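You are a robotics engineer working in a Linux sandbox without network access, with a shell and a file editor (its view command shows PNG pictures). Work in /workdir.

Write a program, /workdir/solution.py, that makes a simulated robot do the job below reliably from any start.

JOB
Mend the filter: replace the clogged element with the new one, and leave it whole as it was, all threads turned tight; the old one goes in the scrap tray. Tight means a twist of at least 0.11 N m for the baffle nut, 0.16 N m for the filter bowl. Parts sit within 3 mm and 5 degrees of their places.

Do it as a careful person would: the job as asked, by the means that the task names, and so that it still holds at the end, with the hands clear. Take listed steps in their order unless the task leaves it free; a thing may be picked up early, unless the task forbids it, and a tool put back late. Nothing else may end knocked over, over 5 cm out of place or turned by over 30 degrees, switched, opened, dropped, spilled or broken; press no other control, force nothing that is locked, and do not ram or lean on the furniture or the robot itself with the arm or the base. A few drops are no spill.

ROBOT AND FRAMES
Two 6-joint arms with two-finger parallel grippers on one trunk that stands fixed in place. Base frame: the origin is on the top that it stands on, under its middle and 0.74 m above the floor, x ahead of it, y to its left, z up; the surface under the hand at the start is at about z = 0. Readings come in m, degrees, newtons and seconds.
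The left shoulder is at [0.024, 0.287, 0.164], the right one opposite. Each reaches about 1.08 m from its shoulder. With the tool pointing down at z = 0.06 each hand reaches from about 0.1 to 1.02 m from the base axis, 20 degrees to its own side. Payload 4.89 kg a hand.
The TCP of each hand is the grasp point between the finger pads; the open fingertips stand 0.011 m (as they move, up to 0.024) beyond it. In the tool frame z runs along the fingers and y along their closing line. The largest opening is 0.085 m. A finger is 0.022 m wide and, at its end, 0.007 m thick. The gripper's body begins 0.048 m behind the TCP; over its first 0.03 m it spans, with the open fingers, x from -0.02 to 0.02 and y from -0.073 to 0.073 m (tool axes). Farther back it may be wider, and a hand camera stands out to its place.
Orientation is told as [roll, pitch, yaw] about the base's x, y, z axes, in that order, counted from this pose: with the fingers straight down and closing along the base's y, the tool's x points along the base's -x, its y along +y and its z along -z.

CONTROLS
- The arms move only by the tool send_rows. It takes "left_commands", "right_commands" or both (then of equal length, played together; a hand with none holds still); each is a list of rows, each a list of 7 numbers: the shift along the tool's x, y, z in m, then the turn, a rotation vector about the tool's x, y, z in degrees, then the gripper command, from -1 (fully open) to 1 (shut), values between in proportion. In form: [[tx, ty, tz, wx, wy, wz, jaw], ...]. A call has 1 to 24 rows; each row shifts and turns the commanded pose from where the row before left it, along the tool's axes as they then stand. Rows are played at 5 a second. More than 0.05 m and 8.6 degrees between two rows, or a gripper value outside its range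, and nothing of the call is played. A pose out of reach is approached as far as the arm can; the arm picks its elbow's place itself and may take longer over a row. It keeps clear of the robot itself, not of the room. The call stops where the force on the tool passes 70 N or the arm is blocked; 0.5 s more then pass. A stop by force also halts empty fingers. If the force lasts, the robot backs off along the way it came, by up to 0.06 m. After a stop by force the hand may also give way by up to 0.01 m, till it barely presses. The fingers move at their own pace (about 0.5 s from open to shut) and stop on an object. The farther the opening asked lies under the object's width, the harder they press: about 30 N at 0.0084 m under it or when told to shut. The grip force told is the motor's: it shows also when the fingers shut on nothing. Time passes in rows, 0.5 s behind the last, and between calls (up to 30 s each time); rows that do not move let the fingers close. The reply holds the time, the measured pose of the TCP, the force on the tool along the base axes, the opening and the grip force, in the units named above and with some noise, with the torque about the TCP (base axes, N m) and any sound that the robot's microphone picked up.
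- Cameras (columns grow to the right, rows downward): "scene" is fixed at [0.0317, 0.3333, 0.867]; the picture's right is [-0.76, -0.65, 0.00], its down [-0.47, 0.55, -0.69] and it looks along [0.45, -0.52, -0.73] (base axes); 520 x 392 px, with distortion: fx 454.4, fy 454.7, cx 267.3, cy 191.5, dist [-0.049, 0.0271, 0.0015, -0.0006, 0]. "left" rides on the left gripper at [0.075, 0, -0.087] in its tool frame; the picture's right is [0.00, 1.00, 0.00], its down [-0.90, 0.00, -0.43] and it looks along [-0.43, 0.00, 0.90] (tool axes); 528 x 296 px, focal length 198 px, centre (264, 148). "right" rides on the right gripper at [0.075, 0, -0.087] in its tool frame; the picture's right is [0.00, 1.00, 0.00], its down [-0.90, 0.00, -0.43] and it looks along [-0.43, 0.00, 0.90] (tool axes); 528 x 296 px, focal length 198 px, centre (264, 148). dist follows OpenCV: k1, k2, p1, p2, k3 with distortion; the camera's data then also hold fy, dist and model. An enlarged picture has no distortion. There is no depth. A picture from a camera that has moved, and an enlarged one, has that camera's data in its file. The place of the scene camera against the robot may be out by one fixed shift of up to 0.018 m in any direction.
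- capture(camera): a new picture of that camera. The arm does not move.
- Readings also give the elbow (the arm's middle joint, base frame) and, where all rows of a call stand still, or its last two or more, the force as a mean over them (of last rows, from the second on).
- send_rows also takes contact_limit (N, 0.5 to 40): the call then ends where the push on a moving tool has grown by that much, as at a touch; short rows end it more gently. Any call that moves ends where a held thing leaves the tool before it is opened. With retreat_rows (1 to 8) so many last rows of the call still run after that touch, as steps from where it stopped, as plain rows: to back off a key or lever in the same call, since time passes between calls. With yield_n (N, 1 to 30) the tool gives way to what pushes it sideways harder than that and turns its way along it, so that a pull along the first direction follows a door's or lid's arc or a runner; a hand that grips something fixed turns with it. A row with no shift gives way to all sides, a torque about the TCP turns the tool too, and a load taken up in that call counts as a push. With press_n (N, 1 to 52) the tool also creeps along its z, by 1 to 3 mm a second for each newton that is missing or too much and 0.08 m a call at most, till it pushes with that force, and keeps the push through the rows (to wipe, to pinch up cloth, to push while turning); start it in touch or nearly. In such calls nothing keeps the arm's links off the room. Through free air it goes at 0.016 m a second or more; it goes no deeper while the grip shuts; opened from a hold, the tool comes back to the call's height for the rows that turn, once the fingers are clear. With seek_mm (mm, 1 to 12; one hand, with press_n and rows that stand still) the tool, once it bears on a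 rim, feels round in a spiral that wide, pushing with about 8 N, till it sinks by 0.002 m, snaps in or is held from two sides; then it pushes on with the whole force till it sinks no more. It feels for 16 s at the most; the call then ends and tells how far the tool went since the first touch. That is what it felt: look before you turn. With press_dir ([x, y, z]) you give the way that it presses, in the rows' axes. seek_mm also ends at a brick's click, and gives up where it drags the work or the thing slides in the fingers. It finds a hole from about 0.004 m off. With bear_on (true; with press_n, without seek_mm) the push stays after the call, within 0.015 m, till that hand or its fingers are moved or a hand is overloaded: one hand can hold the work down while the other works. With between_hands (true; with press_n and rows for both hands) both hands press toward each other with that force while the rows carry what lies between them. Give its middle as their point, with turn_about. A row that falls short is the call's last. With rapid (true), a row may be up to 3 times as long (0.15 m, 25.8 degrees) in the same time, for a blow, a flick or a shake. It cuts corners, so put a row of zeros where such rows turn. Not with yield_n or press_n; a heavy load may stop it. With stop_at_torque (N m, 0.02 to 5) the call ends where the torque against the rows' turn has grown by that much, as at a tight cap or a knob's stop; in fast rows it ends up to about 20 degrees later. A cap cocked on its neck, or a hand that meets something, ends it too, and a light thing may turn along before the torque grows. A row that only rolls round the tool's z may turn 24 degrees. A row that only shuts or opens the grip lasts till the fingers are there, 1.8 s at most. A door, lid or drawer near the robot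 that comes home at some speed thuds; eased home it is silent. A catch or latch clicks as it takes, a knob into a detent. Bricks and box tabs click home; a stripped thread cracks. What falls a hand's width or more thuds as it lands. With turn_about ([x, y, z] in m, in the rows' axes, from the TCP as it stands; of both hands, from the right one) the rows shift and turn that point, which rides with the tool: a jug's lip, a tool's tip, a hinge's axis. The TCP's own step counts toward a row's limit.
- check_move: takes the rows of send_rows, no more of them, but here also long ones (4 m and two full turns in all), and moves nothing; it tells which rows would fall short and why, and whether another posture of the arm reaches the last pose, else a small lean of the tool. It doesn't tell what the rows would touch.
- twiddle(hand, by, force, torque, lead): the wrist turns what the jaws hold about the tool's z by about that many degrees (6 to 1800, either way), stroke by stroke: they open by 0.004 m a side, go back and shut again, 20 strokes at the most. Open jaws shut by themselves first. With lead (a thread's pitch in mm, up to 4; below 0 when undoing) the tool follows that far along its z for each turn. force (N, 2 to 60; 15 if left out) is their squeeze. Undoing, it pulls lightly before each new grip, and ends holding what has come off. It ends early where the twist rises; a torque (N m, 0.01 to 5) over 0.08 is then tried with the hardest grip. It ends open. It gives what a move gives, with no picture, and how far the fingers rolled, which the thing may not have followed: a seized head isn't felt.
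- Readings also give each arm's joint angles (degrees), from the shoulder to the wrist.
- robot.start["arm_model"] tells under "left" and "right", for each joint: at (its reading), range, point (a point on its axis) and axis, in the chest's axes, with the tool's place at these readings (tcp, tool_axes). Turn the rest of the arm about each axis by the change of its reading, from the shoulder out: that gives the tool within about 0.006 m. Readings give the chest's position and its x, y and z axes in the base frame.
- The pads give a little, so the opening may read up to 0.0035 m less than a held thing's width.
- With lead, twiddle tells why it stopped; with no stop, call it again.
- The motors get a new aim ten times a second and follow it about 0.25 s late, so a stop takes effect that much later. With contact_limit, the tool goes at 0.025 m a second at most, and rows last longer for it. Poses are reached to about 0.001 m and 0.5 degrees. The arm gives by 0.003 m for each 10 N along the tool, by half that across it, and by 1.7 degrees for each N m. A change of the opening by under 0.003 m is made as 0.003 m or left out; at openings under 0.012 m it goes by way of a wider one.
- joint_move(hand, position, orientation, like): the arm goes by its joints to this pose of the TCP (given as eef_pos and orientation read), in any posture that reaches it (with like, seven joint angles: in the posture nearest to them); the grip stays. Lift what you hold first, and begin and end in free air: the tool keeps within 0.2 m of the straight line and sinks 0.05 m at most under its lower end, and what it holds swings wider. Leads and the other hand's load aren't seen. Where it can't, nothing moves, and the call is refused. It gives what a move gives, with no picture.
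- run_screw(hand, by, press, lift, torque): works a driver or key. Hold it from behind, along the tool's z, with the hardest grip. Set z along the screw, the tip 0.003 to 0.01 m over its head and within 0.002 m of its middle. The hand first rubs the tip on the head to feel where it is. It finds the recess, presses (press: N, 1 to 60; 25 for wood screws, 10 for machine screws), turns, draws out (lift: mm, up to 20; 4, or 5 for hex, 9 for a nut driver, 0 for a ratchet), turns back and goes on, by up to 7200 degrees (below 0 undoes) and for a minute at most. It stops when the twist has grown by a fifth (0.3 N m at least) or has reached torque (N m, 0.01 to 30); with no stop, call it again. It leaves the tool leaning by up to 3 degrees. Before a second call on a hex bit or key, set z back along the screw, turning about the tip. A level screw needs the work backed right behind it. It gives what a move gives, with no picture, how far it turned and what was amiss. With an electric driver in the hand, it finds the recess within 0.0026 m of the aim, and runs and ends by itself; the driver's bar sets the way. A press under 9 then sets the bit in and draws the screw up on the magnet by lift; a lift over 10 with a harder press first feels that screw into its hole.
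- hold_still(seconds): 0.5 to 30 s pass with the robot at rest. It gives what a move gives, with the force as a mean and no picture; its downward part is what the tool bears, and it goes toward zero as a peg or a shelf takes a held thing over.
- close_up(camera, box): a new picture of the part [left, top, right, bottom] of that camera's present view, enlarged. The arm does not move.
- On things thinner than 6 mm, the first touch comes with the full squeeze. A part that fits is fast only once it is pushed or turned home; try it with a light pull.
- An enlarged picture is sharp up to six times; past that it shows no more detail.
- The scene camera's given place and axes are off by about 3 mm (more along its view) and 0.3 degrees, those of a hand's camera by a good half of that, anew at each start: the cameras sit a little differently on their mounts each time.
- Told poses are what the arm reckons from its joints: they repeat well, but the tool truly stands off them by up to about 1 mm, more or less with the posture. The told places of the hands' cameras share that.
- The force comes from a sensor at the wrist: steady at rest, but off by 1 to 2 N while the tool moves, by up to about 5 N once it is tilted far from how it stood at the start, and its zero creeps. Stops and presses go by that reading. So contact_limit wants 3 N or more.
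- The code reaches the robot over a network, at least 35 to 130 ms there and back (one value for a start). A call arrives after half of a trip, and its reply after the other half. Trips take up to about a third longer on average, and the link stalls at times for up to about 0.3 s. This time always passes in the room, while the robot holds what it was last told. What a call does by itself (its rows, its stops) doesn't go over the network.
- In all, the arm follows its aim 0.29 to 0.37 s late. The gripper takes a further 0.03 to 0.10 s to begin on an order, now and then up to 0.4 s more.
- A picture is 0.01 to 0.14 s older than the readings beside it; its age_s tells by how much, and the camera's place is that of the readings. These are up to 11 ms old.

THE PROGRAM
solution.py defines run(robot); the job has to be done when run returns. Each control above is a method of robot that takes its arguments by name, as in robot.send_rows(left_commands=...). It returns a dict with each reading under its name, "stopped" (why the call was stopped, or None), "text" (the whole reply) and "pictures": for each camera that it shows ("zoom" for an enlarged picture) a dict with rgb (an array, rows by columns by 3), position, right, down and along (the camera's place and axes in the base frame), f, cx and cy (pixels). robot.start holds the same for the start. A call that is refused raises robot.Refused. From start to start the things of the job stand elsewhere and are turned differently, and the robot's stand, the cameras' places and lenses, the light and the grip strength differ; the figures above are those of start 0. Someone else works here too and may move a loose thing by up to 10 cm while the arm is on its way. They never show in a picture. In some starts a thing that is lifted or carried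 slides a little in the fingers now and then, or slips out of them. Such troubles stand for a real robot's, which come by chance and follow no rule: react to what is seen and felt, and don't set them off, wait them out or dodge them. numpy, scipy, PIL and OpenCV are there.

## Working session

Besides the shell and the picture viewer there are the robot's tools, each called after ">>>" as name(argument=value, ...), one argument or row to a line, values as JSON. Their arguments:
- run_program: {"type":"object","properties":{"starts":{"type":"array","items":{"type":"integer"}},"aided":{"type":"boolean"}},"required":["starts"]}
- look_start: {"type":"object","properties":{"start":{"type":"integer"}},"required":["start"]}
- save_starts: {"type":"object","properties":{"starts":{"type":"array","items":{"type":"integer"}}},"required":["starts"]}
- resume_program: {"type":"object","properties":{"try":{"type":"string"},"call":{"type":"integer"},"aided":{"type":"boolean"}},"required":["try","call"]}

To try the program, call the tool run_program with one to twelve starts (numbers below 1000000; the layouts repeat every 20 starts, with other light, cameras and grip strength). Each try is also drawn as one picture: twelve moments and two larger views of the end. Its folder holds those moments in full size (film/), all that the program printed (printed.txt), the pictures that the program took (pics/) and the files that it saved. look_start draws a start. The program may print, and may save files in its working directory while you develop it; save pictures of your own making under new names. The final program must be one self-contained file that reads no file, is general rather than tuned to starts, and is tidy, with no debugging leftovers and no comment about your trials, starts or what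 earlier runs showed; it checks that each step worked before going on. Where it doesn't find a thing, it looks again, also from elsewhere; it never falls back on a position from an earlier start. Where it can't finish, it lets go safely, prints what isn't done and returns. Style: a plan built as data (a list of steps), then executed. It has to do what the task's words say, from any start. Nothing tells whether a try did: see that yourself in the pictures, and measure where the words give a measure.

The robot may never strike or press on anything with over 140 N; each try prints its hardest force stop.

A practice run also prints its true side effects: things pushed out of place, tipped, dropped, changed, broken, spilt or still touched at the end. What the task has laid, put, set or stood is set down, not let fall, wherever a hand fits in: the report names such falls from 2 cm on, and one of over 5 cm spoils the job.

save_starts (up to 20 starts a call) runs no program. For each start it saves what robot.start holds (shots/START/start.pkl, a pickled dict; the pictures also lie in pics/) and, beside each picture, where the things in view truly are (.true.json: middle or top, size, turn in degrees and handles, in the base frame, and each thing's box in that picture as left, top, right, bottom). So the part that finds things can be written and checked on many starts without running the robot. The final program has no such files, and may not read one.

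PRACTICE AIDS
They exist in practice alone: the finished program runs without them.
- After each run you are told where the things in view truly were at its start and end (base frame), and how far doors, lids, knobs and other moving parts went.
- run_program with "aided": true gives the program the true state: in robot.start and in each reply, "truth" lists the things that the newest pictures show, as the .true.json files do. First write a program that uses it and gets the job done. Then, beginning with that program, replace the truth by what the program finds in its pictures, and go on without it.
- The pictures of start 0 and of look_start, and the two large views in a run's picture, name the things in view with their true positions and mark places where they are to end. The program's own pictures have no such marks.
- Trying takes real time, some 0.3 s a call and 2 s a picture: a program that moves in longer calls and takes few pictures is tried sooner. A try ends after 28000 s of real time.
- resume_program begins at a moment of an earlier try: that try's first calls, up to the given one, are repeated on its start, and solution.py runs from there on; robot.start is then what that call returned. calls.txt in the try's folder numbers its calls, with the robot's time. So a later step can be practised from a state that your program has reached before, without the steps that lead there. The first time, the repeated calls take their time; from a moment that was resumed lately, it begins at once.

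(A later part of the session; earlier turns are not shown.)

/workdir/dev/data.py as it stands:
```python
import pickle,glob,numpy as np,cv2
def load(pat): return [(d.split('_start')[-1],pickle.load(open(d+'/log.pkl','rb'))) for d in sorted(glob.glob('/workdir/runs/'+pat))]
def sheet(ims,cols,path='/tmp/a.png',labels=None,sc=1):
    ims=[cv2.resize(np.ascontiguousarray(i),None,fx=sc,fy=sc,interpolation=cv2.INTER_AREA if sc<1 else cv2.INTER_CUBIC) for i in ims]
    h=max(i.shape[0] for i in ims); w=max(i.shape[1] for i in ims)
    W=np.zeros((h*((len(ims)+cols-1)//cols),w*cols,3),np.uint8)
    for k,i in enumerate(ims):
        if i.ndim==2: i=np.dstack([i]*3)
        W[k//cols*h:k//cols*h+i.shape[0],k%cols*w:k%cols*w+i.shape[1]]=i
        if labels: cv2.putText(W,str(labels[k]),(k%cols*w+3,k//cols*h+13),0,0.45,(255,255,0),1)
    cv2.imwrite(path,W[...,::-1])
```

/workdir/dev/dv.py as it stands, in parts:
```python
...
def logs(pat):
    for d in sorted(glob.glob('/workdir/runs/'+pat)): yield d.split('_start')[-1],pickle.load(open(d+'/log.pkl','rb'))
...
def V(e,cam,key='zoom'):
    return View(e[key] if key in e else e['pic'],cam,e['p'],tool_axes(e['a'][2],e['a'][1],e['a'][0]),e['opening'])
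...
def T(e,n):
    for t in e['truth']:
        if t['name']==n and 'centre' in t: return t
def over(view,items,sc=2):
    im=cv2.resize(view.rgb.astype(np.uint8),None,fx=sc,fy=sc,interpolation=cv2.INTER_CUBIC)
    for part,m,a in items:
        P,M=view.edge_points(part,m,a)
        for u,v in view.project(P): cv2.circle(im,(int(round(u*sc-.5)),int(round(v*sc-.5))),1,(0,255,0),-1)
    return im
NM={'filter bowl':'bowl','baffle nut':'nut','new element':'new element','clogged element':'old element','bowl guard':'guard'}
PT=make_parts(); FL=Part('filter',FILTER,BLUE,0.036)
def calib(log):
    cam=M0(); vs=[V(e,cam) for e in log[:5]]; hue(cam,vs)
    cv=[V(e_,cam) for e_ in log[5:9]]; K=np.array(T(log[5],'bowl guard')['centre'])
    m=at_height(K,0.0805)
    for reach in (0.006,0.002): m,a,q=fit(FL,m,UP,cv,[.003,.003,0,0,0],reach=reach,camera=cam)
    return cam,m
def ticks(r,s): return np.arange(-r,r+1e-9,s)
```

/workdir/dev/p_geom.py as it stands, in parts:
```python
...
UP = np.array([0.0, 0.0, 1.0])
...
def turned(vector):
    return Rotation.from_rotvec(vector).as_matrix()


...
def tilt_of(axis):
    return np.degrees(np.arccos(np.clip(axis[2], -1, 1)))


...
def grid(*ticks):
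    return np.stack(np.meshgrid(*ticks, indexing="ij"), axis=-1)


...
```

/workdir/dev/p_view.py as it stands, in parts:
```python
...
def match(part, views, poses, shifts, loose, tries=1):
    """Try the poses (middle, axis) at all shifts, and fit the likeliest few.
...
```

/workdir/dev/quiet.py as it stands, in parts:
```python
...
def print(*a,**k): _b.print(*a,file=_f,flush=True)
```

```bash
cd /workdir/dev && cat > v12.py <<'E'
from dv import *
import collections
R=collections.defaultdict(list)
for s,log in logs('01[46]_start*'):
    cam,F=calib(log)
    for i,e in enumerate(log):
        if not e['name'] or 'zoom' not in e or e['tag'] not in('grip','off','lift','carry','low','touch'): continue
        t=T(e,e['name']); p=PT[NM[e['name']]]
        if t is None or e['opening']<0.015: continue
        c=np.array(t['centre']); v=V(e,cam)
        nom=v.tcp+v.tool@np.array([0,0,0.013+p.hold-p.shape.height/2]); ax=-v.tool[:,2]
        m1,a1,q1=match(p,[v],[(nom,ax)],np.outer(ticks(.003,.001),v.tool[:,0]),[.002,.002,0.0003,0.002,0.002])
        sh=grid(ticks(.008,.002),[0],np.arange(-.006,.021,.002)).reshape(-1,3)@v.tool.T
        m2,a2,q2=match(p,[v],[(nom,turned(v.tool[:,1]*np.radians(k))@ax) for k in ticks(18,6)],sh,[.002,.002,0.002,0.05,0.05],tries=2)
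        tr=((c-nom)@v.tool*1000); 
        d1=(m1-c)@v.tool*1000; d2=(m2-c)@v.tool*1000
        slid=abs(tr[2])>2 or t['tilt']>3
        R[p.name,slid].append([*d1,q1,*d2,tilt_of(a2)-t['tilt'],q2,q2-q1])
        if slid or q1<0.45 or q2-q1>0.08 or abs(d1[0])>1.3: print(s,i,e['tag'],p.name,'true',tr.round(1),t['tilt'],'tight',d1.round(1),round(q1,2),'wide',d2.round(1),round(tilt_of(a2),1),round(q2,2))
for k in sorted(R):
    r=np.array(R[k]); print(k,len(r),'\n mean',r.mean(0).round(2),'\n sd  ',r.std(0).round(2),'\n min ',r.min(0).round(2),'\n max ',r.max(0).round(2))
E
time python v12.py
```

```text
40 24 off bowl true [ 0.2 -0.   1.4] 0 tight [ 0.  -0.1 -1.2] 0.13 wide [ 7.6  0.2 14.5] 17.1 0.33
40 25 lift bowl true [ 0.  -0.2  1.1] 1 tight [ 0.4 -0.2 -1. ] 0.09 wide [ 3.7 -0.7 18.5] 5.8 0.2
40 26 carry bowl true [-0.2 -0.7  1.3] 1 tight [ 0.1  0.8 -1.2] 0.37 wide [-0.7  0.6  8.1] 1.2 0.31
40 27 low bowl true [-0.6 -0.5  1. ] 1 tight [ 0.5  0.7 -0.9] 0.29 wide [-0.3  0.5  8.1] 0.9 0.28
40 28 touch bowl true [-0.6  0.1  0.9] 1 tight [ 0.5  0.  -0.8] 0.3 wide [ 0.2 -0.2  0.7] 0.9 0.57
40 49 low old element true [-0.3 -0.2  0.3] 0 tight [ 0.9  0.2 -0.3] 0.3 wide [-7.  -0.2  7. ] 6.7 0.18
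40 50 touch old element true [-0.  -0.4 -0.3] 0 tight [0.6 0.4 0.3] 0.28 wide [-8.2 -0.  17.1] 7.3 0.17
41 14 low guard true [ 0.7 -0.2  0.7] 0 tight [-0.1  0.2 -0.5] 0.76 wide [-0.3  0.2 -0. ] 0.1 0.84
41 15 touch guard true [ 0.5 -0.   0.5] 0 tight [ 0.1 -0.  -0.3] 0.68 wide [-0.1 -0.   0.2] 0.3 0.84
41 24 off bowl true [0.7 0.5 1.1] 0 tight [ 0.4 -0.5 -1. ] 0.13 wide [ 7.4 -1.  17.1] 17.2 0.33
41 25 lift bowl true [0.2 0.5 1.5] 0 tight [ 0.8 -0.4 -1.4] 0.09 wide [-7.8 -0.5  0.1] 11.5 0.33
41 26 carry bowl true [0.4 0.2 1.8] 1 tight [ 0.4 -0.3 -1.7] 0.38 wide [-1.8  0.3  9. ] 1.0 0.3
41 27 low bowl true [0.8 0.3 2.1] 1 tight [ 0.1 -0.4 -2. ] 0.28 wide [ 0.1 -0.3 10.1] 5.5 0.29
41 28 touch bowl true [ 1.4 -0.3  1.4] 1 tight [-0.6  0.2 -1.3] 0.31 wide [-0.4  0.4 10.8] 5.4 0.27
41 50 touch old element true [ 0.2 -0.  -0.3] 0 tight [-0.7 -0.   0.3] 0.34 wide [-8.7 -0.1 15.3] 6.7 0.24
41 67 grip nut true [-0.5 -0.1 -0.2] 0 tight [0.2 0.1 0.2] 0.43 wide [-0.5  0.1  2. ] 17.2 0.5
41 68 lift nut true [-0.3 -0.3  0.6] 0 tight [-0.   0.3 -0.6] 0.43 wide [-2.4  0.3  3.6] 0.3 0.36
41 69 carry nut true [-0.   0.2  0.5] 0 tight [-0.1 -0.3 -0.5] 0.43 wide [-2.7 -0.2  3.6] 0.3 0.36
42 12 lift guard true [0.2 0.6 1.3] 0 tight [-0.5 -0.7 -1.1] 0.66 wide [-0.9 -0.7 -0.1] 0.2 0.8
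42 13 carry guard true [-0.1  0.4  1.9] 0 tight [ 0.1 -0.5 -1.8] 0.44 wide [-0.6 -0.5  0.1] 0.1 0.88
42 14 low guard true [-0.3  0.2  1.9] 0 tight [ 0.3 -0.3 -1.8] 0.47 wide [-0.3 -0.3 -0. ] 0.1 0.86
42 15 touch guard true [ 0.1 -0.2  1.9] 0 tight [-0.2  0.1 -1.8] 0.46 wide [-0.8  0.1  0. ] 0.2 0.87
42 24 off bowl true [-1.9  0.1  4.1] 0 tight [ 0.  -0.2 -4.1] 0.4 wide [-0.7 -0.2  1.3] 0.6 0.75
42 30 lift bowl true [ 0.5  0.4 11.9] 0 tight [ -0.6  -0.5 -11.9] 0.2 wide [-2.9 -0.2  4. ] 2.3 0.36
42 31 carry bowl true [ 0.1  0.1 11.5] 11 tight [ -4.   -0.2 -11.5] 0.13 wide [-2.3 -0.2  7.6] 12.0 0.39
42 32 low bowl true [ 0.1 -0.1 11.5] 11 tight [ -4.   -0.  -11.5] 0.1 wide [-2.3  0.1  7.8] 11.4 0.33
42 33 touch bowl true [-0.4  0.2 11.6] 11 tight [ -3.5  -0.3 -11.6] 0.11 wide [-1.8 -0.3  7.5] 11.4 0.32
42 55 touch old element true [ 0.3 -0.3 -0.5] 0 tight [-0.7  0.2  0.5] 0.41 wide [-9.2  0.2  6.9] 10.1 0.37
42 83 grip bowl true [ 0.  -0.3 -0.7] 0 tight [-0.7  0.2  0.7] 0.44 wide [-0.9  0.2 12.3] 5.1 0.26
42 97 grip guard true [ 0.3  0.1 -0.7] 0 tight [-0.6 -0.2  0.5] 0.69 wide [-0.4 -0.2  0.1] 0.3 0.84
42 98 lift guard true [ 0.2  0.4 -0.7] 0 tight [-0.5 -0.5  0.5] 0.72 wide [-0.3 -0.5  0.2] 0.4 0.84
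42 99 carry guard true [ 0.3  0.5 -0.9] 0 tight [-0.6 -0.6  0.7] 0.7 wide [-0.5 -0.6  0.5] 0.3 0.8
42 100 low guard true [ 0.7 -0.2 -0.6] 0 tight [-1.   0.1  0.5] 0.66 wide [-0.9  0.1  0.2] 0.5 0.79
43 24 off bowl true [-0.2 -0.4  3. ] 1 tight [-0.   0.4 -3. ] 0.16 wide [ 6.6  0.6 15.1] 15.6 0.27
43 25 lift bowl true [-0.4  0.5  3.8] 1 tight [-0.5 -0.5 -3.8] 0.07 wide [-7.6 -0.1  5.6] 9.9 0.18
43 26 carry bowl true [-0.5  0.5  4. ] 1 tight [-0.1 -0.5 -4. ] 0.36 wide [-0.4 -0.5  3.9] 1.3 0.42
43 27 low bowl true [-0.7  0.2  3.9] 1 tight [ 0.2 -0.2 -3.8] 0.27 wide [ 0.2 -0.2  1.5] 1.4 0.42
43 28 touch bowl true [-1.   0.1  3.3] 1 tight [ 0.4 -0.1 -3.3] 0.27 wide [ 0.5 -0.1  2.2] 1.4 0.41
43 50 touch old element true [ 0.  -0.4 -0.3] 0 tight [-0.1  0.4  0.3] 0.43 wide [-7.7  0.3  7.1] 6.3 0.28
43 85 grip guard true [ 0.  -0.2 -0.7] 0 tight [-0.3  0.2  0.5] 0.71 wide [-0.1  0.2  0. ] 0.2 0.89
43 86 lift guard true [-0.5  0.6 -1.2] 0 tight [ 0.2 -0.6  1. ] 0.71 wide [ 0.4 -0.6  0.6] 0.3 0.89
43 87 carry guard true [-0.3  0.2 -1. ] 0 tight [-0.  -0.2  0.8] 0.72 wide [ 0.1 -0.2  0.4] 0.3 0.89
43 88 low guard true [ 0.2  0.1 -1.1] 0 tight [-0.5 -0.1  0.9] 0.71 wide [-0.3 -0.1  0.4] 0.3 0.89
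44 12 lift guard true [ 0.6  0.3 -0.6] 0 tight [-1.  -0.3  0.4] 0.72 wide [-0.8 -0.3  0. ] 0.2 0.85
44 13 carry guard true [-0.4 -0.4 -0.7] 0 tight [0.  0.4 0.5] 0.74 wide [0.2 0.4 0.1] 0.1 0.86
44 14 low guard true [ 0.1  0.3 -0.9] 0 tight [-0.5 -0.3  0.7] 0.75 wide [-0.3 -0.3  0.2] 0.1 0.89
44 15 touch guard true [ 0.5  0.2 -0.7] 0 tight [-0.9 -0.2  0.4] 0.7 wide [-0.7 -0.2  0. ] 0.2 0.89
44 24 off bowl true [-1.3  0.   4.5] 1 tight [ 2.5 -0.4 -4.5] 0.14 wide [ 9.   0.1 13.8] 16.3 0.35
44 25 lift bowl true [-0.8 -0.3  4.8] 1 tight [-1.1  0.4 -4.9] 0.11 wide [-5.2  0.7 15.1] 18.9 0.21
44 26 carry bowl true [-2.2  0.   5.2] 1 tight [-0.1 -0.  -5.2] 0.41 wide [-1.3 -0.   5.9] 0.3 0.32
44 27 low bowl true [-2.2  0.   5.3] 1 tight [-0.1  0.  -5.3] 0.38 wide [-1.5 -0.1  5.9] 0.5 0.31
44 28 touch bowl true [-2.2  0.   5. ] 0 tight [-0.3  0.  -5.1] 0.37 wide [-1.4  0.   8.5] 1.2 0.28
44 36 grip nut true [-0.6  0.   1.1] 0 tight [ 0.3  0.1 -1.1] 0.45 wide [-3.2  0.   2.5] 17.1 0.39
44 38 lift nut true [0.2 0.2 0.4] 1 tight [ 0.5 -0.2 -0.4] 0.61 wide [-0.3 -0.2  1.1] 5.3 0.71
44 46 grip old element true [0.4 0.5 1.3] 0 tight [ 0.3 -0.5 -1.2] 0.37 wide [-8.4  0.1 18.7] 8.8 0.28
44 49 low old element true [0.8 0.  1.3] 0 tight [-0.1  0.  -1.2] 0.32 wide [-2.  -0.1  1.7] 1.2 0.33
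44 50 touch old element true [ 0.2 -0.4  1.3] 0 tight [ 0.6  0.4 -1.2] 0.31 wide [-4.5  0.5  8. ] 3.2 0.28
44 77 touch nut true [0.1 0.  0.7] 0 tight [ 0.1  0.1 -0.7] 0.44 wide [-3.6 -0.   4.7] 17.6 0.38
44 91 grip guard true [ 0.3  0.2 -0.5] 0 tight [-0.6 -0.2  0.3] 0.78 wide [-0.4 -0.2  0. ] 0.1 0.88
44 94 low guard true [-0.1 -0.1 -1.1] 0 tight [-0.2  0.1  0.9] 0.77 wide [-0.1  0.1  0.7] 0.2 0.86
45 24 off bowl true [ 1.  -0.4  3.2] 1 tight [ 1.9 -0.4 -3.2] 0.16 wide [ 5.1  0.6 15. ] 11.5 0.26
45 25 lift bowl true [0.9 0.3 3.9] 1 tight [-2.3 -0.6 -3.9] 0.13 wide [-0.4 -0.3 -0.1] 1.3 0.33
45 26 carry bowl true [0.7 0.1 3.4] 1 tight [-2.7 -0.9 -3.4] 0.26 wide [-0.3 -0.1  6.3] 1.6 0.35
45 27 low bowl true [ 0.9 -0.1  3.5] 1 tight [-0.9  0.1 -3.5] 0.2 wide [ 0.1  0.2 10.4] 5.6 0.33
45 28 touch bowl true [0.7 0.  3.3] 1 tight [-1.2 -0.3 -3.3] 0.2 wide [ 0.2  0.2 10.5] 5.5 0.36
45 49 low old element true [ 1.   0.5 -0.1] 0 tight [-0.4 -0.4  0.1] 0.42 wide [-3.6 -0.5  6.3] 2.4 0.3
45 50 touch old element true [ 0.9  0.4 -0. ] 0 tight [-0.3 -0.3  0. ] 0.31 wide [-3.5 -0.3  6.2] 2.4 0.23
45 85 grip guard true [-0.5 -0.3 -0.6] 0 tight [-0.2  0.4  0.4] 0.77 wide [-0.   0.4  0.1] 0.2 0.89
45 86 lift guard true [-0.5 -0.3 -0.1] 0 tight [-0.2  0.4 -0.1] 0.77 wide [-0.1  0.4 -0.3] 0.3 0.88
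45 87 carry guard true [-0.5  0.2 -0. ] 0 tight [-0.2 -0.1 -0.2] 0.77 wide [-0.  -0.1 -0.4] 0.3 0.89
45 88 low guard true [-0.7 -0.2 -0.2] 0 tight [-0.   0.3  0. ] 0.75 wide [ 0.1  0.3 -0.2] 0.3 0.86
46 24 off bowl true [ 0.1 -0.3  3.5] 1 tight [ 0.8  0.1 -3.5] 0.14 wide [ 7.8  0.6 12.2] 16.1 0.28
46 25 lift bowl true [-0.8 -0.   3.3] 1 tight [-0.1 -0.3 -3.3] 0.14 wide [-5.7 -0.1  3.8] 3.6 0.25
46 26 carry bowl true [-0.1  0.5  3.1] 1 tight [ 0.  -0.6 -3.1] 0.25 wide [-0.9 -0.7  5.3] 0.6 0.37
46 27 low bowl true [-0.   0.3  3.5] 1 tight [-0.6 -0.5 -3.5] 0.26 wide [-0.9 -0.5  4.6] 0.7 0.37
46 28 touch bowl true [-1.   0.4  3.1] 0 tight [ 0.4 -0.6 -3.1] 0.26 wide [-0.  -0.6  5.2] 0.7 0.34
46 37 off nut true [-0.4 -0.5  0.2] 1 tight [ 0.3  0.3 -0.2] 0.57 wide [-4.4  0.4  5.3] 6.2 0.66
46 50 touch old element true [-0.2 -0.2 -0.1] 0 tight [-0.2  0.1  0.1] 0.36 wide [-4.3  0.2  7.5] 2.9 0.25
46 85 grip guard true [ 0.3  0.3 -0.4] 0 tight [ 0.1 -0.4  0.2] 0.73 wide [ 0.3 -0.4 -0.1] 0.2 0.86
46 86 lift guard true [ 0.7 -0.3 -0.4] 0 tight [-0.3  0.1  0.2] 0.72 wide [-0.1  0.1 -0.1] 0.3 0.84
46 87 carry guard true [ 0.8 -0.1 -1. ] 0 tight [-0.5 -0.   0.9] 0.75 wide [-0.3 -0.   0.6] 0.4 0.86
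46 88 low guard true [ 0.3  0.2 -0.7] 0 tight [ 0.  -0.3  0.6] 0.74 wide [ 0.2 -0.3  0.3] 0.4 0.85
47 12 lift guard true [ 0.2 -0.6  0.4] 0 tight [-0.2  0.6 -0.2] 0.8 wide [-0.3  0.6  0.2] 0.2 0.89
47 13 carry guard true [ 0.3 -0.4  0.6] 0 tight [-0.3  0.4 -0.4] 0.79 wide [-0.5  0.4 -0. ] 0.2 0.87
47 24 off bowl true [0.  0.3 0.9] 1 tight [ 1.4 -0.7 -0.8] 0.18 wide [ 8.5 -0.  14.8] 16.1 0.27
47 25 lift bowl true [0.6 0.1 1.2] 1 tight [ 0.7 -0.4 -1. ] 0.12 wide [ 0.4 -0.1 19.6] 0.9 0.14
47 26 carry bowl true [-0.1 -0.3  1.9] 1 tight [ 1.   0.4 -1.7] 0.42 wide [0.7 0.3 9.6] 5.0 0.3
47 27 low bowl true [ 0.  -0.8  1.4] 1 tight [ 0.9  1.  -1.2] 0.34 wide [-0.4  0.7  4.6] 0.6 0.37
47 28 touch bowl true [ 0.3 -0.7  1.2] 1 tight [ 0.6  0.8 -1. ] 0.33 wide [-0.9  0.6  8.1] 0.8 0.3
47 41 touch nut true [ 0.7  0.2 -1.4] 0 tight [-1.3 -0.2  1.4] 0.79 wide [-1.7 -0.2  2.5] 11.6 0.36
47 50 touch old element true [-0.1 -0.1  0.5] 0 tight [-0.2  0.1 -0.4] 0.36 wide [-8.2  0.9  7.1] 6.6 0.28
47 85 grip guard true [-0.  -0.5  0.5] 0 tight [-0.   0.5 -0.3] 0.81 wide [-0.1  0.5 -0.1] 0.2 0.9
47 86 lift guard true [-0.5 -0.3  0.9] 0 tight [ 0.5  0.3 -0.7] 0.77 wide [ 0.3  0.3 -0.4] 0.2 0.88
47 87 carry guard true [-0.5  0.   0.9] 0 tight [ 0.5 -0.  -0.7] 0.77 wide [ 0.3 -0.  -0.4] 0.3 0.87
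47 88 low guard true [-0.3  0.1  0.1] 0 tight [ 0.3 -0.1  0.1] 0.77 wide [ 0.1 -0.1  0.4] 0.3 0.87
48 24 off bowl true [-0.1  0.5  1.7] 1 tight [ 1.4 -1.  -1.6] 0.15 wide [ 8.7 -0.1 11.8] 15.8 0.26
48 25 lift bowl true [-0.6  0.1  1.7] 1 tight [ 1.4 -0.5 -1.6] 0.14 wide [-6.4 -0.2  4.2] 4.3 0.26
48 26 carry bowl true [-0.1 -0.1  2.3] 1 tight [ 0.6  0.3 -2.2] 0.28 wide [0.5 0.1 9.8] 5.5 0.31
48 27 low bowl true [-0.1  0.3  1.9] 1 tight [ 0.3 -0.2 -1.8] 0.19 wide [-0.4 -0.4 11.8] 5.1 0.33
48 28 touch bowl true [-0.   0.3  1.5] 1 tight [ 0.3 -0.2 -1.4] 0.22 wide [-1.5 -0.8  8.7] 10.8 0.27
48 50 touch old element true [-0.8  0.2 -0.5] 0 tight [-0.1 -0.2  0.5] 0.31 wide [-6.6 -0.   6.3] 5.8 0.24
48 77 lift bowl true [ 0.5 -0.2  1.7] 1 tight [-0.1 -0.  -1.6] 0.25 wide [-1.5  0.4  7.8] 1.8 0.31
48 78 carry bowl true [-0.1  0.2  1.3] 1 tight [ 0.9 -0.3 -1.2] 0.28 wide [-0.7 -0.3  8.5] 1.6 0.3
48 79 low bowl true [-0.6  0.3  1.5] 1 tight [ 1.4 -0.4 -1.4] 0.29 wide [-0.4 -0.2  8.3] 1.7 0.3
49 12 lift guard true [0.2 0.  0.2] 0 tight [ 0.1 -0.  -0. ] 0.71 wide [-0.2 -0.   0.7] 0.3 0.84
49 13 carry guard true [ 0.2 -0.2  0.9] 0 tight [ 0.2  0.2 -0.7] 0.7 wide [-0.2  0.2 -0. ] 0.2 0.82
49 14 low guard true [ 0.4 -0.1  0.8] 0 tight [-0.   0.2 -0.6] 0.74 wide [-0.3  0.2 -0. ] 0.1 0.85
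49 24 off bowl true [-2.1 -0.6  2.3] 0 tight [ 1.6  0.7 -2.2] 0.23 wide [ 0.1  0.7 12.1] 0.8 0.27
49 25 lift bowl true [-1.6 -0.8  2.4] 0 tight [ 1.1  0.8 -2.3] 0.12 wide [ 0.4  1.  16.5] 0.6 0.28
49 26 carry bowl true [-0.4 -0.   2.8] 1 tight [-0.7  0.  -2.8] 0.28 wide [-2.2 -0.2 15.5] 2.6 0.26
49 27 low bowl true [-0.3  0.9  2.9] 1 tight [-0.5 -0.8 -2.9] 0.27 wide [-4.  -1.8 13.5] 2.4 0.27
49 28 touch bowl true [-0.4  0.9  2.4] 0 tight [-0.5 -0.8 -2.4] 0.29 wide [-3.4 -1.5  9.1] 0.9 0.29
49 39 carry nut true [ 1.   0.4 -0.6] 1 tight [-1.3 -0.3  0.6] 0.75 wide [-4.8 -0.3  4.4] 11.3 0.58
49 40 low nut true [ 1.3  0.5 -0.9] 1 tight [-1.6 -0.4  0.9] 0.76 wide [-3.3 -0.5  2.4] 17.2 0.42
49 41 touch nut true [ 1.1 -0.4 -1.4] 0 tight [-1.5  0.4  1.4] 0.75 wide [-2.   0.5  2.8] 11.1 0.44
49 46 grip old element true [-0.5  0.8  1. ] 0 tight [-0.2 -0.8 -0.9] 0.33 wide [-2.8 -0.8  8.3] 9.5 0.3
49 49 low old element true [-0.5  0.5  1.1] 0 tight [-0.1 -0.5 -1. ] 0.41 wide [-8.8 -0.5  5.3] 10.8 0.33
49 50 touch old element true [-0.6  0.6  0.9] 0 tight [-0.  -0.6 -0.8] 0.15 wide [-8.4 -0.5 14.6] 6.6 0.13
49 69 carry nut true [-0.6  0.1  0.1] 0 tight [-0.  -0.  -0.1] 0.42 wide [-4.8 -0.   5.5] 11.2 0.59
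49 70 low nut true [-0.6  0.   0.5] 0 tight [ 0.2  0.  -0.5] 0.44 wide [-1.7 -0.   2.7] 11.3 0.37
49 71 touch nut true [-0.5  0.7  0.6] 0 tight [-0.2 -0.6 -0.6] 0.43 wide [-1.9 -0.7  2.8] 11.4 0.38
49 86 lift guard true [ 0.8 -0.2  0.5] 0 tight [-0.8  0.2 -0.3] 0.65 wide [-1.   0.3  0.2] 0.4 0.84
49 87 carry guard true [0.2 0.  1. ] 0 tight [-0.2 -0.  -0.9] 0.64 wide [-0.4 -0.  -0.3] 0.4 0.82
49 88 low guard true [ 0.8 -0.   0. ] 0 tight [-0.8  0.   0.1] 0.62 wide [-1.   0.   0.7] 0.4 0.82
50 12 lift guard true [-0.6 -0.1  0.7] 0 tight [ 0.8  0.2 -0.6] 0.74 wide [0.6 0.2 0.1] 0.2 0.82
50 14 low guard true [-0.6 -0.5  0.3] 0 tight [ 0.8  0.6 -0.1] 0.8 wide [0.6 0.6 0.3] 0.3 0.89
50 24 off bowl true [ 0.2 -0.2  4.1] 0 tight [ 0.5  0.3 -4. ] 0.19 wide [-8.5  0.1  7.2] 10.7 0.36
50 25 lift bowl true [0.3 0.7 4.1] 1 tight [-0.8 -0.4 -4.2] 0.19 wide [-0.1 -0.6  0.8] 0.9 0.37
50 26 carry bowl true [ 0.4 -0.5  4.4] 1 tight [-0.1  0.6 -4.4] 0.29 wide [-0.8  0.5  8.7] 1.6 0.35
50 27 low bowl true [-0.1 -0.7  4.6] 1 tight [-0.3  0.8 -4.7] 0.17 wide [-1.   0.2 10. ] 10.4 0.25
50 28 touch bowl true [-0.3  0.   4.1] 1 tight [-0.4  0.  -4.3] 0.15 wide [-0.3 -0.   9.2] 1.1 0.28
50 36 grip nut true [ 0.4 -0.2  1.6] 0 tight [ 1.6  0.4 -1.6] 0.37 wide [-0.6  0.2  0.4] 17.8 0.45
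50 37 off nut true [0.1 0.3 1.4] 0 tight [ 1.  -0.2 -1.4] 0.43 wide [-1.8 -0.4  2.2] 0.4 0.59
50 38 lift nut true [0.1 0.3 0.9] 0 tight [ 0.9 -0.2 -0.9] 0.4 wide [-1.3 -0.3  2.3] 0.5 0.69
50 39 carry nut true [-0.6 -0.1  1.4] 0 tight [ 1.3  0.3 -1.4] 0.31 wide [-3.1  0.2  4.1] 17.3 0.42
50 40 low nut true [-1.3 -0.3  1.2] 0 tight [ 1.9  0.5 -1.2] 0.36 wide [0.4 0.3 1.6] 11.2 0.54
50 41 touch nut true [-1.6 -0.6  0.7] 0 tight [ 2.2  0.8 -0.7] 0.37 wide [-2.3  0.6  5. ] 11.7 0.58
50 48 carry old element true [-0.4 -0.4  0.1] 0 tight [ 1.5  0.5 -0. ] 0.67 wide [-0.8  0.2  4. ] 1.3 0.41
50 50 touch old element true [ 0.2 -0.2  0.1] 0 tight [ 0.8  0.3 -0. ] 0.3 wide [-4.6  0.6  9.3] 2.6 0.24
50 76 grip bowl true [-0.4 -0.1 -0.9] 0 tight [0.4 0.2 0.9] 0.45 wide [-1.5  0.3 10.1] 0.8 0.26
51 14 low guard true [ 1.2  0.2 -0.7] 0 tight [-0.3 -0.2  0.5] 0.8 wide [-0.1 -0.2  0.2] 0.2 0.89
51 15 touch guard true [ 1.4  0.2 -0.5] 0 tight [-0.5 -0.2  0.3] 0.78 wide [-0.3 -0.2 -0. ] 0.2 0.89
51 24 off bowl true [ 1.8 -0.5  6.1] 1 tight [-0.2  0.5 -6.1] 0.13 wide [6.1 0.4 9.8] 11.1 0.24
51 25 lift bowl true [ 1.9 -0.5  6.6] 0 tight [-5.2  0.3 -6.6] 0.06 wide [-0.3  0.5 13.5] 1.0 0.21
52 12 lift guard true [ 0.   0.1 -0.9] 0 tight [ 0.2 -0.1  0.7] 0.69 wide [ 0.3 -0.1  0.3] 0.3 0.85
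52 13 carry guard true [ 0.7  0.2 -0.5] 0 tight [-0.5 -0.2  0.3] 0.69 wide [-0.4 -0.2 -0.1] 0.3 0.84
52 14 low guard true [ 0.1 -0.3 -0.7] 0 tight [0.1 0.3 0.5] 0.7 wide [0.3 0.3 0.1] 0.3 0.85
52 15 touch guard true [ 0.5 -0.6 -0.8] 0 tight [-0.3  0.6  0.5] 0.68 wide [-0.1  0.6  0.1] 0.2 0.86
52 24 off bowl true [ 0.5 -0.2  1.6] 0 tight [ 0.1  0.1 -1.5] 0.19 wide [ 5.3  0.1 12.4] 11.3 0.27
52 25 lift bowl true [-0.  -0.3  0.8] 0 tight [ 0.4  0.3 -0.7] 0.11 wide [ 0.9  0.1 19.6] 1.1 0.16
52 27 low bowl true [0.8 0.1 0.9] 0 tight [-0.4 -0.1 -0.8] 0.36 wide [-1.3 -0.1  7.8] 1.0 0.29
52 28 touch bowl true [-0.3 -0.3  0.8] 0 tight [ 0.7  0.3 -0.7] 0.37 wide [-0.3  0.2  7.9] 0.4 0.3
52 50 touch old element true [0.1 0.1 0.3] 0 tight [-0.2 -0.1 -0.3] 0.38 wide [-8.  -0.2  7.1] 6.2 0.25
52 76 grip bowl true [-0.1 -0.1  0.7] 0 tight [-0.2  0.1 -0.6] 0.38 wide [-1.   0.1  8.6] 0.9 0.34
52 78 carry bowl true [-0.5 -0.3  1.5] 0 tight [ 0.2  0.3 -1.3] 0.35 wide [-0.4  0.3  5.8] 0.1 0.38
52 79 low bowl true [-0.7  0.2  1.5] 0 tight [ 0.4 -0.2 -1.3] 0.35 wide [-0.2 -0.2  6. ] 0.1 0.4
52 85 grip guard true [ 0.1 -0.1 -0.6] 0 tight [-0.2  0.1  0.4] 0.75 wide [-0.   0.1  0.1] 0.2 0.87
52 86 lift guard true [-0.2  0.3 -0.5] 0 tight [ 0.1 -0.3  0.3] 0.76 wide [ 0.3 -0.3 -0. ] 0.2 0.87
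52 87 carry guard true [ 0.1 -0.4 -0.7] 0 tight [-0.2  0.5  0.5] 0.74 wide [-0.1  0.5  0.3] 0.3 0.86
52 88 low guard true [ 0.3 -0.1 -0.6] 0 tight [-0.4  0.1  0.4] 0.74 wide [-0.3  0.2  0.1] 0.4 0.86
53 12 lift guard true [0.7 0.6 0.7] 0 tight [-0.1 -0.6 -0.5] 0.74 wide [-0.4 -0.6  0.1] 0.2 0.86
53 13 carry guard true [0.1 0.6 0.5] 0 tight [ 0.6 -0.6 -0.3] 0.78 wide [ 0.2 -0.6  0.3] 0.2 0.89
53 14 low guard true [0.2 0.  0.6] 0 tight [ 0.4  0.  -0.4] 0.8 wide [0.2 0.  0.1] 0.2 0.9
53 15 touch guard true [0.6 0.4 0.6] 0 tight [ 0.  -0.3 -0.4] 0.8 wide [-0.2 -0.3  0.1] 0.2 0.89
53 24 off bowl true [-0.  -0.6  2.9] 1 tight [ 1.7  0.  -2.9] 0.14 wide [ 8.7  0.6 13.2] 15.7 0.27
53 25 lift bowl true [0.2 0.3 3.2] 1 tight [-0.3 -0.3 -3.2] 0.09 wide [-8.7 -0.5  5.7] 3.9 0.24
53 26 carry bowl true [ 0. -0.  3.] 1 tight [-0.7 -0.2 -3. ] 0.23 wide [-1.   0.3  8.3] 1.6 0.33
53 27 low bowl true [0.6 0.7 3.1] 1 tight [-0.9 -0.7 -3.1] 0.23 wide [-1.7 -0.4  8.3] 1.5 0.32
53 28 touch bowl true [0.  0.7 3. ] 1 tight [-1.2 -1.1 -3. ] 0.2 wide [-0.9 -0.4  8.5] 1.3 0.32
53 36 grip nut true [0.2 0.3 1.3] 0 tight [ 0.5 -0.2 -1.3] 0.42 wide [-1.1 -0.3  2. ] 11.3 0.44
53 50 touch old element true [-0.   0.3  0.3] 0 tight [ 0.4 -0.3 -0.2] 0.29 wide [-1.5 -0.4  2.9] 1.3 0.19
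53 78 carry bowl true [-0.7  0.1  0.6] 0 tight [ 0.3 -0.1 -0.4] 0.44 wide [-0.4 -0.3 12.4] 5.5 0.34
53 79 low bowl true [-0.8  0.  -0.1] 0 tight [0.4 0.  0.3] 0.43 wide [-0.2  0.   8.6] 0.7 0.37
53 86 lift guard true [0.2 0.4 0.6] 0 tight [-0.2 -0.3 -0.4] 0.78 wide [-0.3 -0.3 -0.1] 0.2 0.86
53 87 carry guard true [-0.   0.6 -0.3] 0 tight [-0.1 -0.6  0.4] 0.77 wide [-0.2 -0.6  0.8] 0.3 0.85
53 88 low guard true [ 0.3 -0.   0.5] 0 tight [-0.4  0.1 -0.4] 0.78 wide [-0.5  0.1 -0. ] 0.3 0.87
('bowl', False) 98 
 mean [ 0.1  -0.03 -0.25  0.52 -0.27 -0.02  8.4   2.47  0.32 -0.19] 
 sd   [0.51 0.36 0.77 0.2  2.18 0.37 3.39 3.68 0.07 0.2 ] 
 min  [-1.05 -1.   -1.82  0.09 -7.84 -1.04  0.14 -0.42  0.14 -0.57] 
 max  [ 1.44  0.96  0.93  0.84  8.73  0.87 19.63 17.19  0.64  0.26]
('bowl', True) 44 
 mean [-0.5  -0.14 -4.4   0.21 -0.52 -0.06  8.39  3.77  0.32  0.11] 
 sd   [1.52 0.46 2.49 0.09 3.84 0.53 4.26 5.21 0.09 0.09] 
 min  [ -5.21  -1.05 -11.93   0.06  -8.72  -1.81  -0.07  -0.65   0.18  -0.09] 
 max  [ 2.51  0.82 -2.03  0.41  9.    0.98 16.46 17.89  0.75  0.35]
('guard', False) 131 
 mean [ 0.01  0.01 -0.07  0.73 -0.06  0.    0.89  0.27  0.78  0.05] 
 sd   [0.44 0.35 0.54 0.1  0.42 0.35 1.67 0.12 0.17 0.12] 
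 min  [-1.03 -0.69 -1.79  0.44 -1.04 -0.7  -0.5   0.06  0.38 -0.2 ] 
 max  [1.14 0.97 0.96 0.9  1.09 0.97 6.81 0.8  0.91 0.44]
('new element', False) 67 
 mean [-0.04 -0.04 -0.12  0.63 -3.77 -0.09  4.7   3.75  0.45 -0.18] 
 sd   [0.51 0.34 0.54 0.06 2.65 0.34 2.44 3.49 0.06 0.06] 
 min  [-1.11 -0.94 -1.42  0.47 -9.48 -0.96  0.64 -0.15  0.34 -0.28] 
 max  [ 0.93  0.9   1.13  0.74  0.08  0.8  12.93 12.12  0.61 -0.03]
('nut', False) 143 
 mean [-0.05  0.02  0.16  0.63 -1.6   0.    2.63 10.36  0.46 -0.17] 
 sd   [0.6  0.32 0.72 0.12 1.45 0.32 2.   5.17 0.09 0.14] 
 min  [-1.55 -0.84 -1.57  0.31 -7.78 -0.88 -0.69 -0.86  0.25 -0.52] 
 max  [ 2.2   0.84  1.71  0.8   0.71  0.73 19.33 17.75  0.71  0.29]
('old element', False) 65 
 mean [-0.09  0.   -0.09  0.53 -5.61  0.04  8.92  5.52  0.37 -0.16] 
 sd   [0.51 0.33 0.52 0.15 2.67 0.39 5.64 3.85 0.12 0.09] 
 min  [-1.2  -0.84 -1.19  0.15 -9.52 -0.81  0.73  0.74  0.13 -0.35] 
 max  [ 1.45  0.68  0.99  0.77 -0.54  0.91 20.96 17.33  0.66  0.01]
real	0m43.829s
user	0m43.621s
sys	0m0.400s
```

```bash
cd /workdir/dev && cat > v13.py <<'E'
from dv import *
ims=[];lb=[]
want={'42':[24,30,31,83],'47':[24,25,27,50],'49':[69,46],'53':[27,78]}
for s,log in logs('01[46]_start*'):
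    if s not in want: continue
    cam,F=calib(log)
    for i in want[s]:
        e=log[i]; t=T(e,e['name']); p=PT[NM[e['name']]]; v=V(e,cam); c=np.array(t['centre'])
        ims.append(over(v,[(p,c,UP)],1)); lb.append(f"{s} {i} {e['tag']}")
sheet(ims,3,labels=lb,sc=1.2)
E
python v13.py
```

```text
(no output)
```

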